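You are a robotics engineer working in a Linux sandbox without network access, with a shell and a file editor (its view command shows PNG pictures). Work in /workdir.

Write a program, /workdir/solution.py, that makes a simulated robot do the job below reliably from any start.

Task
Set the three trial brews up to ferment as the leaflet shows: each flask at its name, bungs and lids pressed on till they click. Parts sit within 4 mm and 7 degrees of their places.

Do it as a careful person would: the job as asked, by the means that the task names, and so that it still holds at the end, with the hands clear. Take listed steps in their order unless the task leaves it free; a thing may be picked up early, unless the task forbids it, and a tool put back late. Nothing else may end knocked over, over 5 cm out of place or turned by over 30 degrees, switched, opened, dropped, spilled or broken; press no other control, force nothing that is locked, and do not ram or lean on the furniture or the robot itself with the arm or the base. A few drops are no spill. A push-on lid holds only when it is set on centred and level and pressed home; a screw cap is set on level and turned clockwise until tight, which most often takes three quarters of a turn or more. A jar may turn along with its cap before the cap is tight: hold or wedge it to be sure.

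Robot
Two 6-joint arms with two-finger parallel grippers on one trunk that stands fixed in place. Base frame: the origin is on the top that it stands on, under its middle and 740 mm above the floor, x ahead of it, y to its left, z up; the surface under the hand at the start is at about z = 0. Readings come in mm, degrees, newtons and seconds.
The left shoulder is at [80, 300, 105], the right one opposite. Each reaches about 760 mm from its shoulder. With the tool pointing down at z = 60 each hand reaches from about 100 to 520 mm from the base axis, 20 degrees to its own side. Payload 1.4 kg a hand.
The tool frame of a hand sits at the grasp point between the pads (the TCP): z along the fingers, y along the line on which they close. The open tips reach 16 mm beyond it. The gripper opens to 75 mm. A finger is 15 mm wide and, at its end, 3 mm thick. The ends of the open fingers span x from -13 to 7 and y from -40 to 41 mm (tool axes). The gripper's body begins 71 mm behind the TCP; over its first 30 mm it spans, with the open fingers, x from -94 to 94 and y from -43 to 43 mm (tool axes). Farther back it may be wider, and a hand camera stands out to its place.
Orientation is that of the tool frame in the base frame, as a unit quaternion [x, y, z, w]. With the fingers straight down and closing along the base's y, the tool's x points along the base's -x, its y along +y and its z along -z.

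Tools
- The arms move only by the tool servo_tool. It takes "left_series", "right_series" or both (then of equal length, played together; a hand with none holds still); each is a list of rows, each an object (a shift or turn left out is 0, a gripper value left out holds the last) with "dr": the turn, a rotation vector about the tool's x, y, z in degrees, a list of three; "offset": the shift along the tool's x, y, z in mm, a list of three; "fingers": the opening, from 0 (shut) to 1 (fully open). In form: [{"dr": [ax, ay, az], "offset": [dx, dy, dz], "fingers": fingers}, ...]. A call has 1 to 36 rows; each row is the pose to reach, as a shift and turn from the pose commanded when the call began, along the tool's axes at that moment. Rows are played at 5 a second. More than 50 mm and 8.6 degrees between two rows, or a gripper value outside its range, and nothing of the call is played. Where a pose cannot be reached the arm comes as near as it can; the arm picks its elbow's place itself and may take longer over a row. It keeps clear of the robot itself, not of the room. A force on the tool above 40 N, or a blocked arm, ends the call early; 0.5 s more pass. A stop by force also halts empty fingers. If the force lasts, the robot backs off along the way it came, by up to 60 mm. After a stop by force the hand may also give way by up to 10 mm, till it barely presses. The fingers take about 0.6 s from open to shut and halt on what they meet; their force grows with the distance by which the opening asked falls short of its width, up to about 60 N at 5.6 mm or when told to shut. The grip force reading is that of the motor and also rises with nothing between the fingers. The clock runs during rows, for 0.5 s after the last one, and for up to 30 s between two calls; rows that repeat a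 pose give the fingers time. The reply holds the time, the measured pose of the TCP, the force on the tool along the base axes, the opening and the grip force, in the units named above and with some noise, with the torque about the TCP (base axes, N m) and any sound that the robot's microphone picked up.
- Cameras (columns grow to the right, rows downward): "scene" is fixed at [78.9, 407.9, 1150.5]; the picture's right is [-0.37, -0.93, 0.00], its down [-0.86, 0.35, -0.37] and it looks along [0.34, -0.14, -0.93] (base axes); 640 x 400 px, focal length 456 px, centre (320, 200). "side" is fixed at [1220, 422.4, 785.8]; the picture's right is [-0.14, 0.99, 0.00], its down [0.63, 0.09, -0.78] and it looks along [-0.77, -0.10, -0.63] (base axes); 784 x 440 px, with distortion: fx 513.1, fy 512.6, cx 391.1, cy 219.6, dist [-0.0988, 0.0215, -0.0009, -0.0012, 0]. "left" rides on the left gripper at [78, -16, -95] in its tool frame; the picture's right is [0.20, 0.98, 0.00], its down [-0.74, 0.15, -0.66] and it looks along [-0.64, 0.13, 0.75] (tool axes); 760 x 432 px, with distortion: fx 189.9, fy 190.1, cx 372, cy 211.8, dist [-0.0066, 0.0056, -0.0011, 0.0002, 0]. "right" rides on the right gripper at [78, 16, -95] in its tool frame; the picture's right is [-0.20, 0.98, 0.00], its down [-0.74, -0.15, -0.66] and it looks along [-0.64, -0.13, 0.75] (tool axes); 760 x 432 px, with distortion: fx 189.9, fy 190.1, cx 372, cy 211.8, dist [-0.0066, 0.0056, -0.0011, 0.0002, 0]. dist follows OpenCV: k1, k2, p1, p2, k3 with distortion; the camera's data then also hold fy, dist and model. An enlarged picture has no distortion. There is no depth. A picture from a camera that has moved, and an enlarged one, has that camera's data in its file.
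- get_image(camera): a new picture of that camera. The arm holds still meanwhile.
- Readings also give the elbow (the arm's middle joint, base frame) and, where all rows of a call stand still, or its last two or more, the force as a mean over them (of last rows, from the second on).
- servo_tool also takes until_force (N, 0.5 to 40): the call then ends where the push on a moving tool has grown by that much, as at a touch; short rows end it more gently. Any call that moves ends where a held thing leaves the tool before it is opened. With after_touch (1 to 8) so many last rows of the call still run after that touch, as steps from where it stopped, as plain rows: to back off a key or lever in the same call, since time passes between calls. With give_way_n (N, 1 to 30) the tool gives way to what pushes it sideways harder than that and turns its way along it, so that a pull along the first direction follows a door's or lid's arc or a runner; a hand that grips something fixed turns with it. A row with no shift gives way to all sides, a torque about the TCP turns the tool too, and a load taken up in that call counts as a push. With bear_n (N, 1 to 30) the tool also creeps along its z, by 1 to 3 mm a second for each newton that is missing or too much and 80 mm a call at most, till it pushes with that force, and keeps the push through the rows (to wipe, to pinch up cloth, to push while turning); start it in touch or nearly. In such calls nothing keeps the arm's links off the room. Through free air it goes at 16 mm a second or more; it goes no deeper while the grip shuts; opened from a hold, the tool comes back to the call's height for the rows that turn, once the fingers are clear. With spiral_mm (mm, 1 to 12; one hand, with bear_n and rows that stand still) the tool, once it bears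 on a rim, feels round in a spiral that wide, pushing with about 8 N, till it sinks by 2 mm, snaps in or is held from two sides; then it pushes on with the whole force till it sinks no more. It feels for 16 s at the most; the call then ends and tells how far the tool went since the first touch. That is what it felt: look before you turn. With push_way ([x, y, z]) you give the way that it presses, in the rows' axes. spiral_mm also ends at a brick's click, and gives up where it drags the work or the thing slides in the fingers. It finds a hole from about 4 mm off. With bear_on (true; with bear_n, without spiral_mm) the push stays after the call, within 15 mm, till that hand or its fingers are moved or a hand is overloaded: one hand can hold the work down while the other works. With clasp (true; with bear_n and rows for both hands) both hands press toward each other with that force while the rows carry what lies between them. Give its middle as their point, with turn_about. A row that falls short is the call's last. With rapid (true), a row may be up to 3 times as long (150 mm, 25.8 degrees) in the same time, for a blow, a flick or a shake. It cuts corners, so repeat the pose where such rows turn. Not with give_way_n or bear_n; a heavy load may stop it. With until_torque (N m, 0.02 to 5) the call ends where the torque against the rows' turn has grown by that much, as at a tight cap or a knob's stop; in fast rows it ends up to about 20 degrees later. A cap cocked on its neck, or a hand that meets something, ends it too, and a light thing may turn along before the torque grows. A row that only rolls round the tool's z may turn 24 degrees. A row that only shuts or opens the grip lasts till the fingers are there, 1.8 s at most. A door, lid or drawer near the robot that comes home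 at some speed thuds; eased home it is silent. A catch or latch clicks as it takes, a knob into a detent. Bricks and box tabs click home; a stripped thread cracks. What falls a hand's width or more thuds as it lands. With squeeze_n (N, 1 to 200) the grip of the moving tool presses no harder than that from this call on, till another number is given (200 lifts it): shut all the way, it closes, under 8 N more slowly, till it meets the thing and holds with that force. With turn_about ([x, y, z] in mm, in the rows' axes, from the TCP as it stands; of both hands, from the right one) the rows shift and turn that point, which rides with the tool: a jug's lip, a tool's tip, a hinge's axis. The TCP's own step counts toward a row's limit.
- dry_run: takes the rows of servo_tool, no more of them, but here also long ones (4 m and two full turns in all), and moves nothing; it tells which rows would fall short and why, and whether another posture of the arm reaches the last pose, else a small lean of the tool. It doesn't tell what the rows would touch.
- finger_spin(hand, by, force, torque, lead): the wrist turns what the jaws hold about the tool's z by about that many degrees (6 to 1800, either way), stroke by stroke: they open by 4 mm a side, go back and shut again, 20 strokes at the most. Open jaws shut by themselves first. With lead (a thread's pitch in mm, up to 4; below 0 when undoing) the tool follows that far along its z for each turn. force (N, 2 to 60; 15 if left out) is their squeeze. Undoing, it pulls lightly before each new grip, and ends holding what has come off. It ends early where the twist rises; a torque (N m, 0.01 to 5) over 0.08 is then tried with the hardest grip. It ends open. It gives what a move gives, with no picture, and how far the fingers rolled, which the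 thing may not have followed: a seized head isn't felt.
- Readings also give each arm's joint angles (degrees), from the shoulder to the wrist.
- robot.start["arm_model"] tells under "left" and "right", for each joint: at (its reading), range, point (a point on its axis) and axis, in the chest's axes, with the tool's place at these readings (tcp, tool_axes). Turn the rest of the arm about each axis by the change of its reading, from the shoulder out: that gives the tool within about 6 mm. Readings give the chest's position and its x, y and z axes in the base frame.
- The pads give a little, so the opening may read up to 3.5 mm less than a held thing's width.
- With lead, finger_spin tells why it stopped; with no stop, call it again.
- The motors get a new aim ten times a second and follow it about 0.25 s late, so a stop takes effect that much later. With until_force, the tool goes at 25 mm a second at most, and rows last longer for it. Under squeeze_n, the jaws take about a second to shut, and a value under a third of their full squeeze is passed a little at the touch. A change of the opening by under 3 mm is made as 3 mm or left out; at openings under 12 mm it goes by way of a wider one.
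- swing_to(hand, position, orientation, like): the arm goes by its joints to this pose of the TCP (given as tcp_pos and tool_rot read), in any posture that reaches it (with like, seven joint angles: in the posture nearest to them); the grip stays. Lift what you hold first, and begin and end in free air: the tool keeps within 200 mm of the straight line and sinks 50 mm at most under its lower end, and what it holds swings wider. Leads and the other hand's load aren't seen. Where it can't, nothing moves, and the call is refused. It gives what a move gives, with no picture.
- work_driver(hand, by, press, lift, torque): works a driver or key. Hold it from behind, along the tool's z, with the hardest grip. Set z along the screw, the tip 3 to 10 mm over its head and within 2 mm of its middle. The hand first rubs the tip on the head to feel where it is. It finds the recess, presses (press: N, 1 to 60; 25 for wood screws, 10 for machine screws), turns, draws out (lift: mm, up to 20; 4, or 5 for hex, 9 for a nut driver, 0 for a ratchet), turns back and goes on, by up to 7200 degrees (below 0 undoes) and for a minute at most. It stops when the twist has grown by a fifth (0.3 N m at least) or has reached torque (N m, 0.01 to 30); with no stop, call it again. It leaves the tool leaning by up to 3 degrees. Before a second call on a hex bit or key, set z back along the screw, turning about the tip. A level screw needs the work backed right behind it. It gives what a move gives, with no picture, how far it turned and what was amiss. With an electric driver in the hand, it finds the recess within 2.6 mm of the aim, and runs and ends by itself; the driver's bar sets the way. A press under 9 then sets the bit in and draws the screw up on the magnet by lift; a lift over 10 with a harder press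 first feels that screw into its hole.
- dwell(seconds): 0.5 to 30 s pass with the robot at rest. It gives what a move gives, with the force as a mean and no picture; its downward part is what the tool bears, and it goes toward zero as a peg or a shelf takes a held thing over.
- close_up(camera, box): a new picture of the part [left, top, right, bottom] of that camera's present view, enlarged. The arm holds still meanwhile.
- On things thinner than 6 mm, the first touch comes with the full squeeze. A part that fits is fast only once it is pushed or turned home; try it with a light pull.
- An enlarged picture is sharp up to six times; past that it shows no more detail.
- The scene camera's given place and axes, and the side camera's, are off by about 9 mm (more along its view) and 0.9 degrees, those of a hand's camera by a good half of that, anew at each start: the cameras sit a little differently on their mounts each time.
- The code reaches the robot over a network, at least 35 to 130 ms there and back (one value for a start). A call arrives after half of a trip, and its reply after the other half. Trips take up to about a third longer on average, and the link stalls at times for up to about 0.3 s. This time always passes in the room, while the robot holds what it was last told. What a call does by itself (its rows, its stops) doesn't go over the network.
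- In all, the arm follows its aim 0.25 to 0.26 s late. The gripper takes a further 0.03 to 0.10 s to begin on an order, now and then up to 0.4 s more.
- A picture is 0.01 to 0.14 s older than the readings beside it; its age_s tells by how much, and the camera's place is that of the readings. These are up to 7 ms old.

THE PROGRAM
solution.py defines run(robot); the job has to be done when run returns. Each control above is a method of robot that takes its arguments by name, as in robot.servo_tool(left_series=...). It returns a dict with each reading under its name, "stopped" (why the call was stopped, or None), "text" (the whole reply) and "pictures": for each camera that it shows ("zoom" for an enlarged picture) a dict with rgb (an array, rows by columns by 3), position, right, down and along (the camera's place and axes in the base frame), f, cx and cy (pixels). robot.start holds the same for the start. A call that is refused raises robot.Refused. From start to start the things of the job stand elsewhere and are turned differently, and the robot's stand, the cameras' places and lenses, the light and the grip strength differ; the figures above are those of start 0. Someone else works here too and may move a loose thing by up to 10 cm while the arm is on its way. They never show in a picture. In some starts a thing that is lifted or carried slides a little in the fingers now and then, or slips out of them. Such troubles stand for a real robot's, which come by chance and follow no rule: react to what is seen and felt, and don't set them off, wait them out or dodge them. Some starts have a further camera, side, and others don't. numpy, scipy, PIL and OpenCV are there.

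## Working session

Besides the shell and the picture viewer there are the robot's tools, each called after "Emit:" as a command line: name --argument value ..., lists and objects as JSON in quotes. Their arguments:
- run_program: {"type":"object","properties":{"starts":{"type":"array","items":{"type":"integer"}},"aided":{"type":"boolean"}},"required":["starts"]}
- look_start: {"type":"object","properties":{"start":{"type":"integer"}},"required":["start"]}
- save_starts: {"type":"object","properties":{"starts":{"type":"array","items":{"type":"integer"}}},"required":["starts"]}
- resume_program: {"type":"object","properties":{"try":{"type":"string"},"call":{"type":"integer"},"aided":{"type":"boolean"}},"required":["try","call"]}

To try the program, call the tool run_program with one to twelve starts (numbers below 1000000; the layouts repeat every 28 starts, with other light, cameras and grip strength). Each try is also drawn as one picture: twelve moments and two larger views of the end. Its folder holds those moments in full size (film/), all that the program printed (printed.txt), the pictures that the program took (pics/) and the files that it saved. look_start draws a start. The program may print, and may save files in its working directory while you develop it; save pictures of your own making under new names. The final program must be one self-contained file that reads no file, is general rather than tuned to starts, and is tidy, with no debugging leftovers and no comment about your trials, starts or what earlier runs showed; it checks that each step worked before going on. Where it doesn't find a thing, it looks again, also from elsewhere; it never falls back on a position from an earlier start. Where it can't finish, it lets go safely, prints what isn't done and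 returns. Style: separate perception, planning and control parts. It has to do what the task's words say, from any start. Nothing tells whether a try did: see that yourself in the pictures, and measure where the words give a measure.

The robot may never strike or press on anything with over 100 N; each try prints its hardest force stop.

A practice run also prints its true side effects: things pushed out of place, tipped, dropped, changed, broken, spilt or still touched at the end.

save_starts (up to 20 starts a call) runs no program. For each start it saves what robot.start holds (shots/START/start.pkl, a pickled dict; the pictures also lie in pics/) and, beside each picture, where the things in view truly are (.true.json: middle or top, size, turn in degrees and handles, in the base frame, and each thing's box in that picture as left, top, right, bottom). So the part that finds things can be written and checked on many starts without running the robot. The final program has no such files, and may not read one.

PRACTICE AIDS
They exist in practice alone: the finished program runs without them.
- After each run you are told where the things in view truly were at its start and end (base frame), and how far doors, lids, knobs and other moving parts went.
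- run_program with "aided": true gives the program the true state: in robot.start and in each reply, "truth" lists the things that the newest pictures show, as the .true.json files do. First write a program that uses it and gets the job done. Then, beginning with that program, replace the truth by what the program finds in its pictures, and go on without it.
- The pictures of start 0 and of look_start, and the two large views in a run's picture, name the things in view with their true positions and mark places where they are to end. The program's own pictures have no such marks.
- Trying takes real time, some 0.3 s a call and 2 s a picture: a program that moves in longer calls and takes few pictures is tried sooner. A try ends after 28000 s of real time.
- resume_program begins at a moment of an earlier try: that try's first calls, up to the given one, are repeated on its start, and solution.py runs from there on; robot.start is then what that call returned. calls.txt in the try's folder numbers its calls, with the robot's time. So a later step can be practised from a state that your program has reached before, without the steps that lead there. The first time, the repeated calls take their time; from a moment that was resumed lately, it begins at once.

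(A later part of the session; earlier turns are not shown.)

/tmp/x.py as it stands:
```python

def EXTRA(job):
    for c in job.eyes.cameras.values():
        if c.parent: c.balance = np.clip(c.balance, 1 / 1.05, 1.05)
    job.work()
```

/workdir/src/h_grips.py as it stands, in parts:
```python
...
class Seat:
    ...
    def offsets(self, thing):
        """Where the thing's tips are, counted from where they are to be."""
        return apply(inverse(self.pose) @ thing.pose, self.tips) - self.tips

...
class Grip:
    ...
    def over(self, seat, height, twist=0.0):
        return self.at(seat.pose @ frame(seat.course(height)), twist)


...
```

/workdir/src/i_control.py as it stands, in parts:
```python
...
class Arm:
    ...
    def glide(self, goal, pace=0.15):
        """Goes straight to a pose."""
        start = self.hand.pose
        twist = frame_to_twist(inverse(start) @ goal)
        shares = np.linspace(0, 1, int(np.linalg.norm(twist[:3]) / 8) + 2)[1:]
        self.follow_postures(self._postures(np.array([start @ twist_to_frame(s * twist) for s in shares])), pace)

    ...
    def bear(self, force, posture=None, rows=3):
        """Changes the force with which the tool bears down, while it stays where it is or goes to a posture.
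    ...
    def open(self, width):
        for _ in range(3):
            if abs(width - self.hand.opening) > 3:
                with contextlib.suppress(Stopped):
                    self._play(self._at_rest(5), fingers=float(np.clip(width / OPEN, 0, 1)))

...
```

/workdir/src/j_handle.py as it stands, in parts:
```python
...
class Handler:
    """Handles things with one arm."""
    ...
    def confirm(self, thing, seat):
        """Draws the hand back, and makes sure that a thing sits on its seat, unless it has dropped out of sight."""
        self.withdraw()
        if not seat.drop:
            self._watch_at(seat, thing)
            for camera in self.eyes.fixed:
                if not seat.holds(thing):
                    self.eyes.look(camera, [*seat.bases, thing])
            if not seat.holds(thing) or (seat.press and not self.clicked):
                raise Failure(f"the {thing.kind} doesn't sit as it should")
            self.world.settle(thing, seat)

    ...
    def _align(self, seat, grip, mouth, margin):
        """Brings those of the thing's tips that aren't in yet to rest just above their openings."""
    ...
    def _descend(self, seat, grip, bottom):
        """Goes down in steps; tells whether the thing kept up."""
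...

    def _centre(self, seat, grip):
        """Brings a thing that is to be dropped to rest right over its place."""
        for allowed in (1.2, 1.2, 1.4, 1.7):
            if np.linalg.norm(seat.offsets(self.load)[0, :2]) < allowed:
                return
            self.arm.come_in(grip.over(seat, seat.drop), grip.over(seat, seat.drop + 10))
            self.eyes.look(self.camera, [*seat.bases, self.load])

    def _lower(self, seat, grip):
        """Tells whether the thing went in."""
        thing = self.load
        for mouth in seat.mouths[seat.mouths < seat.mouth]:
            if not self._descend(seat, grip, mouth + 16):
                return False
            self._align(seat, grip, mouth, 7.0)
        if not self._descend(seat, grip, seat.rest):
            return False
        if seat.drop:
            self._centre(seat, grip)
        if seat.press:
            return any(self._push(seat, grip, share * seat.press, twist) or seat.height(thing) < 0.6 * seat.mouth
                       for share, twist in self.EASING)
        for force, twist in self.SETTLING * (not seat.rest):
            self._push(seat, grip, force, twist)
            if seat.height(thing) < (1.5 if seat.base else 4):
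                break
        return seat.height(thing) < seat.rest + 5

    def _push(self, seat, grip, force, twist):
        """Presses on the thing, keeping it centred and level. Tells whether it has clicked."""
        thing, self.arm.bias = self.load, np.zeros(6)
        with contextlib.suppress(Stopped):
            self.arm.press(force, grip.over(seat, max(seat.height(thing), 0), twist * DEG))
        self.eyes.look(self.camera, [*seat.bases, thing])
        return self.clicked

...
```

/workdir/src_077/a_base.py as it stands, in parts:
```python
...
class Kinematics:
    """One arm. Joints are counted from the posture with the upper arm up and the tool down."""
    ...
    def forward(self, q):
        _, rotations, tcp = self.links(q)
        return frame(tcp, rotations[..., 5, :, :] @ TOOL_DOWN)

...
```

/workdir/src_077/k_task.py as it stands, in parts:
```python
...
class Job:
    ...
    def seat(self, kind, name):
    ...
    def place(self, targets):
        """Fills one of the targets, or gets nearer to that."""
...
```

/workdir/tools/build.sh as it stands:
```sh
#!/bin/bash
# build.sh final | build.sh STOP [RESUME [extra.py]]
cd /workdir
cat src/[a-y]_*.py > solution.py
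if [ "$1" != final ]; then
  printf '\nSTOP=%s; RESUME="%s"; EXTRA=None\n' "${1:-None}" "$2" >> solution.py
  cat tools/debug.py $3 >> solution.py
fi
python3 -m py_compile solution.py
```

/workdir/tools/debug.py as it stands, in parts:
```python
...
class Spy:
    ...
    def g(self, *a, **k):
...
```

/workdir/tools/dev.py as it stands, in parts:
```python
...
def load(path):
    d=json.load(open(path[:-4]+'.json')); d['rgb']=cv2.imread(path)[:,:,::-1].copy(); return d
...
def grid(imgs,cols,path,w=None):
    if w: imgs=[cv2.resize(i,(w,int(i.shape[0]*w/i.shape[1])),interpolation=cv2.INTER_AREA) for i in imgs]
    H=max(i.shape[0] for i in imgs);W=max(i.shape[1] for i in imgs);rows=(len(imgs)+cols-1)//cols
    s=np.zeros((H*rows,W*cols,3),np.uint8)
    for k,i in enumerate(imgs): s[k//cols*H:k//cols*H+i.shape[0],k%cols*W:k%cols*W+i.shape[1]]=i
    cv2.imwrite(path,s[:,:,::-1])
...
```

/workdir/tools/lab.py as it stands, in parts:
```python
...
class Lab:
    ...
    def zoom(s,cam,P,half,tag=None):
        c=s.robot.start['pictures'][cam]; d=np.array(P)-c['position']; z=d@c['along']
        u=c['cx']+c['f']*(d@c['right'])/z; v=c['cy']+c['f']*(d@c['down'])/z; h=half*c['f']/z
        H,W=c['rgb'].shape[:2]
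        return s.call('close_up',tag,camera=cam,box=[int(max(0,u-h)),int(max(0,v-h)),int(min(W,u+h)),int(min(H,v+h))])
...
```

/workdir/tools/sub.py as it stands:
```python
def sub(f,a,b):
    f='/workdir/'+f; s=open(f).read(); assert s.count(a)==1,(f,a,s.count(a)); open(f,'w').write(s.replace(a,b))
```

```bash
cd /workdir; cat > /tmp/e.py <<'E'
exec(open('tools/sub.py').read())
sub('src/j_handle.py','''        with contextlib.suppress(Stopped):
            self.arm.bear(0, rows=5)
''','''        if not seat.drop:
            with contextlib.suppress(Stopped):
                self.arm.bear(0, rows=5)
''')
sub('src/j_handle.py','for allowed in (1.2, 1.2, 1.4, 1.7):','for allowed in (1.0, 1.0, 1.2, 1.5):')
E
python3 /tmp/e.py; tools/build.sh 11 /workdir/runs/077_start102/ck_654.pkl /tmp/x.py; cut -c1-150 runs/077_start106/log.txt | grep -v "round\| bear " | sed -n '/\[167 t158\] take/,$p' | head -60
```

```text
 [167 t158] take L plum h12/p85 on stand
  [173] left plum 43/43 at [766.3 416.5  -0.4] tilt 0.1
  [174] glide miss [ 1.1 -2.8 -1.9] z 142.1
  [175] come_in miss [-0.8  0.2 -3.4] z 139.2
  [176] left plum 44/48 at [766.2 416.9  -0.4] tilt 0.1
  [177] come_in miss [ 1.  -1.5  0.6] z 143.2
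  [178] left plum 44/46 at [766.2 417.   -0.4] tilt 0.0
  [179] shut 37.4 55.0
  [180] left plum 49/49 at [143.4   0.9  11.1] tilt 0.2 w 37.4
  T 181 plum w 771 435 78 0
  T 182 plum w 771 434 85 1
  [184] glide miss [  0.2  -2.1 -10.3] z 163.1
  [185] left plum 49/49 at [143.4   1.   11. ] tilt 1.3 w 37.4
  [189] glide miss [-0.3 -1.1 -6.9] z 176.5
  [190] left plum 49/49 at [143.4   1.   11. ] tilt 1.2 w 37.4
 [190 t183] put L on stand
  leaving 0.61 h-23/p85
  T 194 plum w 684 301 75 49
  !! 194 ['stopped (left hand): the held thing left the tool; the commanded pose is now the measured one']
  true []
  FAIL put stopped (left hand): the held thing left the tool; the commanded pose is now the measured one
[194 t187] recover stopped (left hand): the held thing left the tool; the commanded pose is now the measured one
 [195 t187] find plum
  [197] fit plum [650. 277.] (0.13, 162)
  [198] fit plum [647. 273.] (0.14, 217)
  [199] fit plum [630. 220.] (0.11, 217)
  [200] fit plum [578. 235.] (0.09, 212)
  [201] fit cider [968. 729.] (0.06, 133)
  [202] fit cider [935. 762.] (0.04, 175)
  again scene plum False [725.6 347.9]
  [203] right plum NO 26/21 at [725.6 347.9   0. ] tilt 0.0
  [205] fit plum [569. 191.] (0.13, 270)
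  [206] fit plum [524. 176.] (0.13, 269)
  [207] fit plum [560. 138.] (0.12, 270)
  [208] fit ginger [963. 519.] (0.17, 232)
  [209] fit ginger [955. 566.] (0.2, 234)
  [210] fit ginger [1017.  496.] (0.21, 257)
  [211] fit cider [1000.  554.] (0.2, 272)
  [212] fit ginger [466.  56.] (0.2, 248)
  again right plum False [725.6 347.9]
  again left plum False [725.6 347.9]
  [214] side plum NO 28/23 at [725.6 347.9   0. ] tilt 0.0
  [216] fit plum [700. 363.] (0.11, 229)
  [217] fit plum [676. 306.] (0.14, 224)
  [218] fit plum [642. 344.] (0.11, 230)
  [219] fit ginger [679. 418.] (0.06, 224)
  [221] fit ginger [ 229. -258.] (0.09, 226)
  [222] fit cider [ 147. -377.] (0.1, 271)
  [223] fit cider [ 178. -421.] (0.05, 267)
  again side plum False [725.6 347.9]
  [223 t187] park L 1.22
  [224 t199] park R -0.52
  [226] scene plum NO 29/26 at [725.6 347.9   0. ] tilt 0.0
  [228] fit plum [664. 323.] (0.1, 218)
  [229] fit plum [650. 277.] (0.11, 215)
  [230] fit plum [646. 273.] (0.14, 218)
  [231] fit plum [599. 300.] (0.12, 212)
  [232] fit plum [630. 220.] (0.1, 213)
  [233] fit cider [977. 720.] (0.05, 120)
  [234] fit cider [940. 757.] (0.03, 153)
```

Emit:
resume_program --try "runs/077_start102" --call 654 --aided true

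```text
start 102: the program ran to its end; ended at 842 s after 107 calls; force stops 0; side effects: none; picture: runs/079_start102/film.png
truly, at the start (base frame, mm): flask stand middle [426.0, 295.0, 12.0], turned -125.0 degrees; cider flask middle [544.0, 593.0, 78.0], turned -131.0 degrees; plum wine flask middle [702.0, 459.0, 78.0], turned -153.0 degrees; ginger beer flask middle [672.0, 621.0, 78.0], turned -122.0 degrees; catch jar middle [708.0, 335.0, 58.0], turned -131.0 degrees; airlock cup middle [386.0, -43.0, 52.0], turned -170.0 degrees; airlock float middle [134.0, 234.0, 15.0], turned -147.0 degrees; airlock cup middle [317.0, -55.0, 52.0], turned -170.0 degrees; airlock float middle [162.0, 200.0, 15.0], turned -163.0 degrees; blow-off tube middle [251.0, -114.0, 88.0], turned 100.0 degrees; bored bung middle [264.0, 71.0, 14.0], turned -138.0 degrees; bored bung middle [192.0, 54.0, 14.0], turned -139.0 degrees; bored bung middle [108.0, -50.0, 14.0], turned -123.0 degrees; airlock lid middle [47.0, 143.0, 6.0], turned -161.0 degrees; airlock lid middle [101.0, 95.0, 6.0], turned -115.0 degrees; airlock holder middle [312.0, -55.0, 35.0], turned -170.0 degrees
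truly, at the end (base frame, mm): flask stand middle [426.0, 295.0, 12.0], turned -125.0 degrees; cider flask middle [513.0, 410.0, 86.0], turned 178.0 degrees; plum wine flask middle [451.0, 324.0, 86.0], turned -177.0 degrees; ginger beer flask middle [392.0, 239.0, 86.0], turned 156.0 degrees; catch jar middle [339.0, 165.0, 66.0], turned -165.0 degrees; airlock cup middle [452.0, 325.0, 195.0], turned -67.0 degrees; airlock float middle [514.0, 410.0, 203.0], turned -62.0 degrees; airlock cup middle [513.0, 410.0, 195.0], turned -85.0 degrees; airlock float middle [453.0, 323.0, 203.0], turned -70.0 degrees; blow-off tube middle [251.0, -113.0, 88.0], turned 100.0 degrees; bored bung middle [392.0, 239.0, 161.0], turned -114.0 degrees; bored bung middle [451.0, 324.0, 161.0], turned -87.0 degrees; bored bung middle [513.0, 410.0, 161.0], turned -2.0 degrees; airlock lid middle [47.0, 143.0, 6.0], turned -161.0 degrees; airlock lid middle [101.0, 95.0, 6.0], turned -115.0 degrees; airlock holder middle [312.0, -54.0, 35.0], turned -170.0 degrees
CI 1,-1,0 b1,-1,0 c1,-1,0 f0,0,0 PL 2,-2,0 b2,-2,0 c1,-2,0 f2,0,0/t6 GI 0,-2,0 b0,-2,0 WA 1,-3,0 TUBE 326,85,-54/t1
own ci 1.3,-0.5 pl 2.1,-2.7 gi -0.5,-0.0 wa 1.4,-0.2
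placed 11 calls 761 sim 841 real 149 wait 135 []
```

```bash
cd /workdir; cut -c1-170 runs/079_start102/log.txt | grep -v "round\| bear " | sed -n '24,45p'; cat > /tmp/v.py <<'E'
exec(open('tools/dev.py').read())
run='runs/079_start102'
M=pickle.load(open(run+'/moves.pkl','rb')); k=Kinematics('left')
for m in M:
    if 676<m['n']<692: print(m['n'],m['by'],k.forward(m['read'])[:3,3],np.degrees(m['bias']))
fs=sorted(glob.glob(run+'/pics/*zoom.png')); print(len(fs),fs[:14])
grid([cv2.imread(f)[:,:,::-1] for f in fs[5:14]],3,'/tmp/g.png',w=560)
E
python3 /tmp/v.py
```

```text
  [677 t733] _lower L on cup h4/p36
   [678] glide miss [-0.7  0.5 -1.6] z 269.8
   [679] left cup 90/90, float 77/78 off [-0.6  0.6 49.5] tilt [ 0.6 -0. ] w 19.1
   [680] glide miss [-1.1 -0.  -0.8] z 260.7
   [681] left cup 91/91, float 63/65 off [-1.3  0.4 40.2] tilt [0.5 0.1] w 19.1
   [682] come_in miss [ 2.4 -2.7  7.6] z 269.0
   [683] left cup 90/90, float 70/69 off [ 3.1 -3.3 48.6] tilt [-1.8  0.3] w 19.1
   [684] come_in miss [-2.7  2.2 -4.6] z 256.8
   slid False - - 36 - - 29 35 - 21 - - -
   [686] left cup 90/90, float NO -/- off [-2.6  2.9 36.6] tilt [ 1.2 -0.5] w 19.1
   [687] come_in miss [-0.8  0.5 -1. ] z 260.4
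   [688] left cup 91/91, float 64/72 off [-2.8  0.5 38.2] tilt [ 9.8 -0.2] w 19.1
   [689] come_in miss [-0.6 -0.4 -2.4] z 259.7
   slid True 80 76 60 77 - 30 38 28 - - - -
   [691] left cup 92/92, float -/59 off [ 0.5 -0.4 41.3] tilt [-11.7   0.1] w 19.1
  [691 t748] _let_go L on cup h4/p36
  true [('stand', [426, 295, 12], -125, 0), ('flask', [451, 324, 86], -177, 0), ('k cup', [452, 325, 195], -67, 0), ('float', [453, 323, 203], -70, 6), (' bung', [451, 32
 [692 t751] confirm L float on cup
  [693] glide miss [ 0.5  0.2 -1.7] z 266.0
 [693 t754] park L 1.22
 [695] scene cup 95/95 at [0.1 0.1 5.9] tilt 0.2
 float seen True
678 _move [447.24 323.48 266.58] [-0.06 -0.3   0.22 -0.27  0.18  0.04]
680 _move [446.67 323.19 257.4 ] [-0.06 -0.3   0.22 -0.27  0.18  0.04]
682 _move [450.22 322.21 265.21] [-0.06 -0.3   0.22 -0.27  0.18  0.04]
684 _move [445.12 327.03 253.77] [ 0.17  0.1   0.37  0.32  0.17 -0.08]
687 _move [446.77 325.28 257.  ] [ 0.13  0.03  0.05  0.01 -0.21 -0.16]
689 _move [444.38 324.31 256.12] [-0.04 -0.11  0.21 -0.28  0.11 -0.02]
41 ['runs/079_start102/pics/706_zoom.png', 'runs/079_start102/pics/713_zoom.png', 'runs/079_start102/pics/716_zoom.png', 'runs/079_start102/pics/718_zoom.png', 'runs/079_start102/pics/720_zoom.png', 'runs/079_start102/pics/724_zoom.png', 'runs/079_start102/pics/727_zoom.png', 'runs/079_start102/pics/729_zoom.png', 'runs/079_start102/pics/731_zoom.png', 'runs/079_start102/pics/733_zoom.png', 'runs/079_start102/pics/735_zoom.png', 'runs/079_start102/pics/737_zoom.png', 'runs/079_start102/pics/738_zoom.png', 'runs/079_start102/pics/740_zoom.png']
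```

View /tmp/g.png

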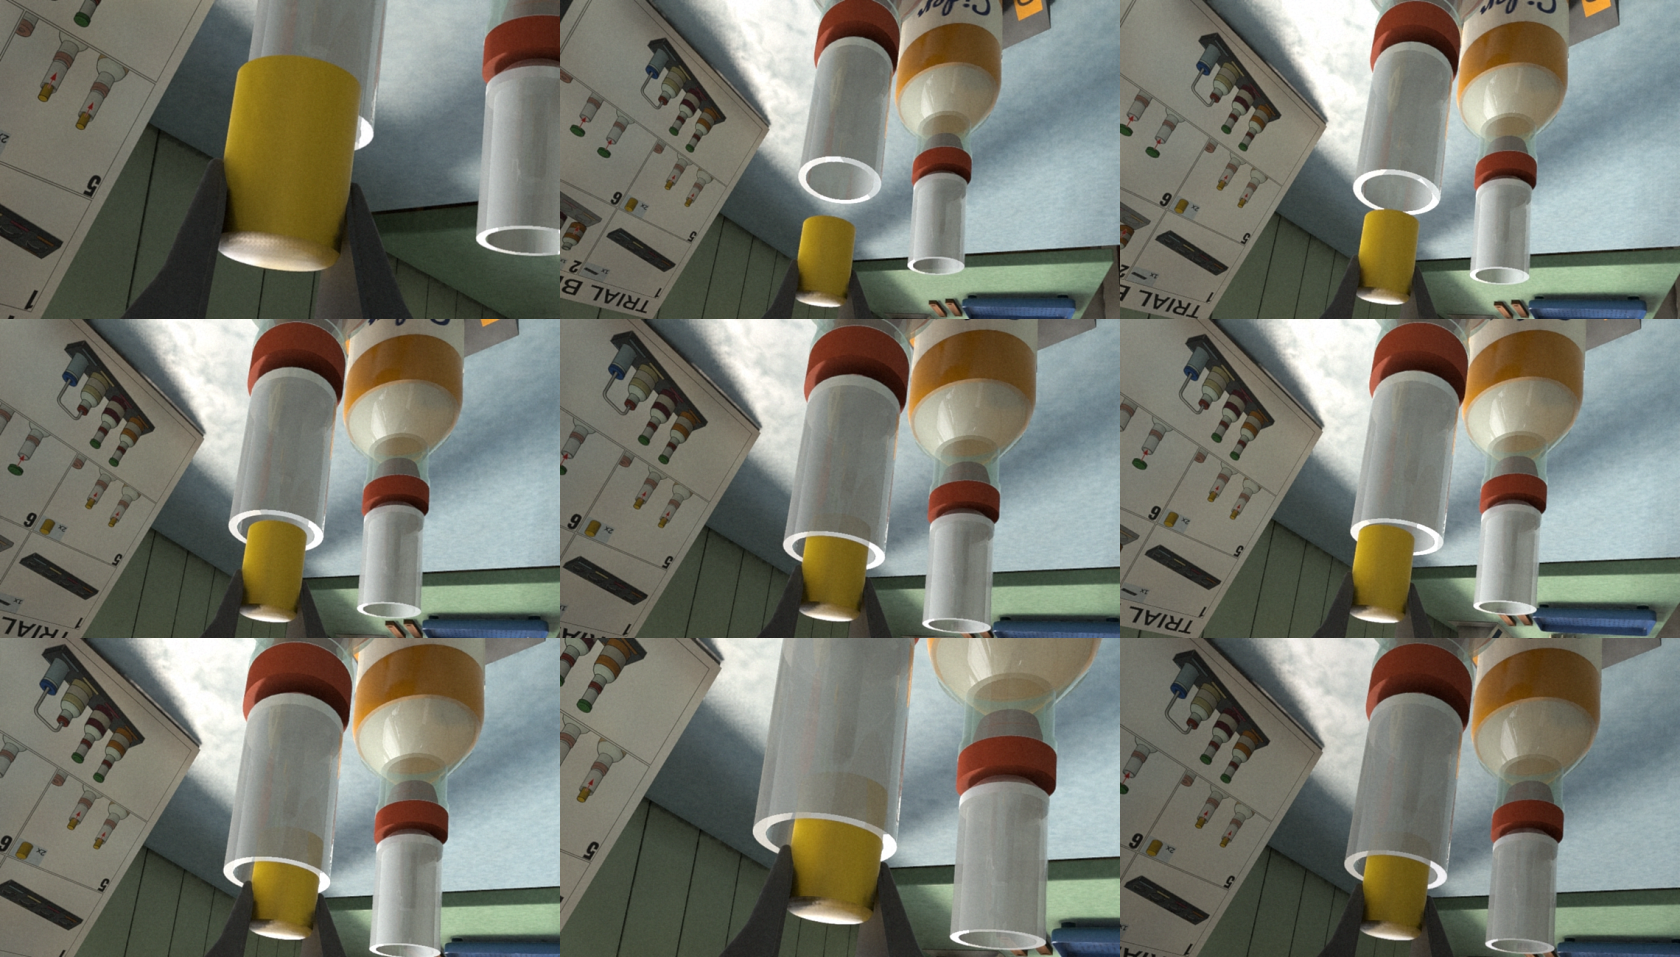

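```bash
cd /workdir; cat > /tmp/e.py <<'E'
exec(open('tools/sub.py').read())
s=open('src/j_handle.py').read()
a=s.index('    def _centre('); b=s.index('    def _lower(')
s=s[:a]+'''    def _centre(self, seat, grip):
        """Lowers a thing that is to be dropped anew, till it hangs right over its place."""
        for allowed in (1.3, 1.5, 2.0):
            if np.linalg.norm(seat.offsets(self.load)[0, :2]) < allowed:
                return
            self.arm.glide(grip.over(seat, seat.hover))
            self._align(seat, grip, seat.mouth, 8.0)
            self._descend(seat, grip, seat.rest)

'''+s[b:]
open('src/j_handle.py','w').write(s)
E
python3 /tmp/e.py; cat >> /tmp/x.py <<'E'
_c = Handler._centre
def _cc(self, seat, grip):
    for _ in range(2):
        self.arm.glide(grip.over(seat, seat.hover)); self._align(seat, grip, seat.mouth, 8.0); self._descend(seat, grip, seat.rest)
    _c(self, seat, grip)
Handler._centre = _cc
E
tools/build.sh 11 /workdir/runs/077_start102/ck_654.pkl /tmp/x.py
```

```text
(no output)
```

Emit:
resume_program --try "runs/077_start102" --call 654 --aided true

```text
start 102: the program ran to its end; ended at 874 s after 131 calls; force stops 0; side effects: none; picture: runs/080_start102/film.png
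truly, at the start (base frame, mm): flask stand middle [426.0, 295.0, 12.0], turned -125.0 degrees; cider flask middle [544.0, 593.0, 78.0], turned -131.0 degrees; plum wine flask middle [702.0, 459.0, 78.0], turned -153.0 degrees; ginger beer flask middle [672.0, 621.0, 78.0], turned -122.0 degrees; catch jar middle [708.0, 335.0, 58.0], turned -131.0 degrees; airlock cup middle [386.0, -43.0, 52.0], turned -170.0 degrees; airlock float middle [134.0, 234.0, 15.0], turned -147.0 degrees; airlock cup middle [317.0, -55.0, 52.0], turned -170.0 degrees; airlock float middle [162.0, 200.0, 15.0], turned -163.0 degrees; blow-off tube middle [251.0, -114.0, 88.0], turned 100.0 degrees; bored bung middle [264.0, 71.0, 14.0], turned -138.0 degrees; bored bung middle [192.0, 54.0, 14.0], turned -139.0 degrees; bored bung middle [108.0, -50.0, 14.0], turned -123.0 degrees; airlock lid middle [47.0, 143.0, 6.0], turned -161.0 degrees; airlock lid middle [101.0, 95.0, 6.0], turned -115.0 degrees; airlock holder middle [312.0, -55.0, 35.0], turned -170.0 degrees
truly, at the end (base frame, mm): flask stand middle [426.0, 295.0, 12.0], turned -125.0 degrees; cider flask middle [513.0, 410.0, 86.0], turned 178.0 degrees; plum wine flask middle [451.0, 324.0, 86.0], turned -177.0 degrees; ginger beer flask middle [392.0, 239.0, 86.0], turned 156.0 degrees; catch jar middle [339.0, 165.0, 66.0], turned -165.0 degrees; airlock cup middle [451.0, 325.0, 195.0], turned -68.0 degrees; airlock float middle [513.0, 411.0, 203.0], turned -58.0 degrees; airlock cup middle [513.0, 410.0, 195.0], turned -85.0 degrees; airlock float middle [451.0, 325.0, 203.0], turned -67.0 degrees; blow-off tube middle [251.0, -113.0, 88.0], turned 100.0 degrees; bored bung middle [392.0, 239.0, 161.0], turned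 -114.0 degrees; bored bung middle [451.0, 324.0, 161.0], turned -87.0 degrees; bored bung middle [513.0, 410.0, 161.0], turned -2.0 degrees; airlock lid middle [47.0, 143.0, 6.0], turned -161.0 degrees; airlock lid middle [101.0, 95.0, 6.0], turned -115.0 degrees; airlock holder middle [312.0, -54.0, 35.0], turned -170.0 degrees
CI 1,-1,0 b1,-1,0 c1,-1,0 f0,-1,0 PL 2,-2,0 b2,-2,0 c1,-3,0 f1,-3,0 GI 0,-2,0 b0,-2,0 WA 1,-3,0 TUBE 326,85,-54/t1
own ci 1.3,-0.6 pl 2.0,-2.7 gi -0.4,-0.0 wa 1.4,-0.2
placed 11 calls 785 sim 874 real 168 wait 152 []
```

```bash
cd /workdir; cut -c1-150 runs/080_start102/log.txt | grep "cup .*float\|_let_go\|true"
```

```text
  [675] left cup 90/90, float 80/80 off [ 0.8  0.4 70.8] tilt [0.  0.2] w 19.1
  [677] left cup 88/89, float 84/85 off [-0.3  0.4 61. ] tilt [0.7 0.1] w 19.1
   [679] left cup 88/88, float 83/85 off [-0.2  0.2 50.1] tilt [ 0.6 -0. ] w 19.1
   [681] left cup 92/92, float 72/73 off [-0.5 -0.2 40.3] tilt [0.5 0.2] w 19.1
   [684] left cup 89/89, float 80/80 off [-0.6 -1.8 57. ] tilt [0.2 0.6] w 19.1
   [686] left cup 87/87, float 81/80 off [ 0.2  1.9 54.6] tilt [ 0.  -0.3] w 19.1
   [688] left cup 88/88, float 81/81 off [ 0.2 -0.9 55.6] tilt [0.2 0.3] w 19.1
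   [690] left cup 88/88, float 82/81 off [-0.5  1.  48.1] tilt [ 0.  -0.2] w 19.1
   [692] left cup 91/91, float 79/80 off [ 0.1  0.7 41. ] tilt [ 0.1 -0.3] w 19.1
   [695] left cup 88/88, float 83/81 off [ 0.3 -0.9 58.1] tilt [-0.  -0.1] w 19.1
   [697] left cup 90/90, float 83/84 off [ 0.3  0.2 49.1] tilt [-0.1 -0. ] w 19.1
   [699] left cup 91/91, float 69/73 off [ 0.5  0.5 41.9] tilt [-0.2 -0.1] w 19.1
  [699 t761] _let_go L on cup h-3/p35
  true [('stand', [426, 295, 12], -125, 0), ('flask', [451, 324, 86], -177, 0), ('k cup', [451, 325, 195], -68, 0), ('float', [451, 325, 203], -67, 0)
  [735 t808] _let_go L on bench h113/p-20
  true [('float', [358, 509, 15], -43, 0)]
  [759] left cup 77/77, float 74/75 off [ 0.2  1.5 69.8] tilt [-0.3  0.2] w 19.3
  [761] left cup 85/85, float 75/79 off [-0.9 -0.6 61.3] tilt [0.4 0.3] w 19.3
   [763] left cup 85/85, float 78/80 off [-0.   0.5 50.2] tilt [0.4 0. ] w 19.3
   [765] left cup 87/87, float 62/67 off [ 0.2  0.4 40.5] tilt [ 0.4 -0.2] w 19.3
   [768] left cup 85/85, float 77/79 off [ 0.8  1.  55.4] tilt [ 0.  -0.1] w 19.3
   [770] left cup 86/86, float 77/77 off [ 0.5 -0.1 47.7] tilt [ 0.2 -0. ] w 19.3
   [772] left cup 88/88, float 67/69 off [ 0.6 -0.8 40.1] tilt [0.1 0.2] w 19.3
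   [775] left cup 85/85, float 75/75 off [ 0.9  0.2 56.6] tilt [0.2 0.2] w 19.3
   [777] left cup 85/85, float 78/80 off [ 0.2  0.2 48.1] tilt [0.1 0.2] w 19.3
   [779] left cup 87/87, float 64/70 off [-0.5  0.6 40. ] tilt [0.1 0. ] w 19.3
  [779 t865] _let_go L on cup h11/p46
  true [('flask', [513, 410, 86], 178, 0), ('float', [513, 411, 203], -58, 0), ('k cup', [513, 410, 195], -85, 0), (' bung', [513, 410, 161], -2, 0)]
```

```bash
cd /workdir; tools/build.sh final; cp -r src src_081; wc solution.py
```

```text
  2887  16404 144976 solution.py
```

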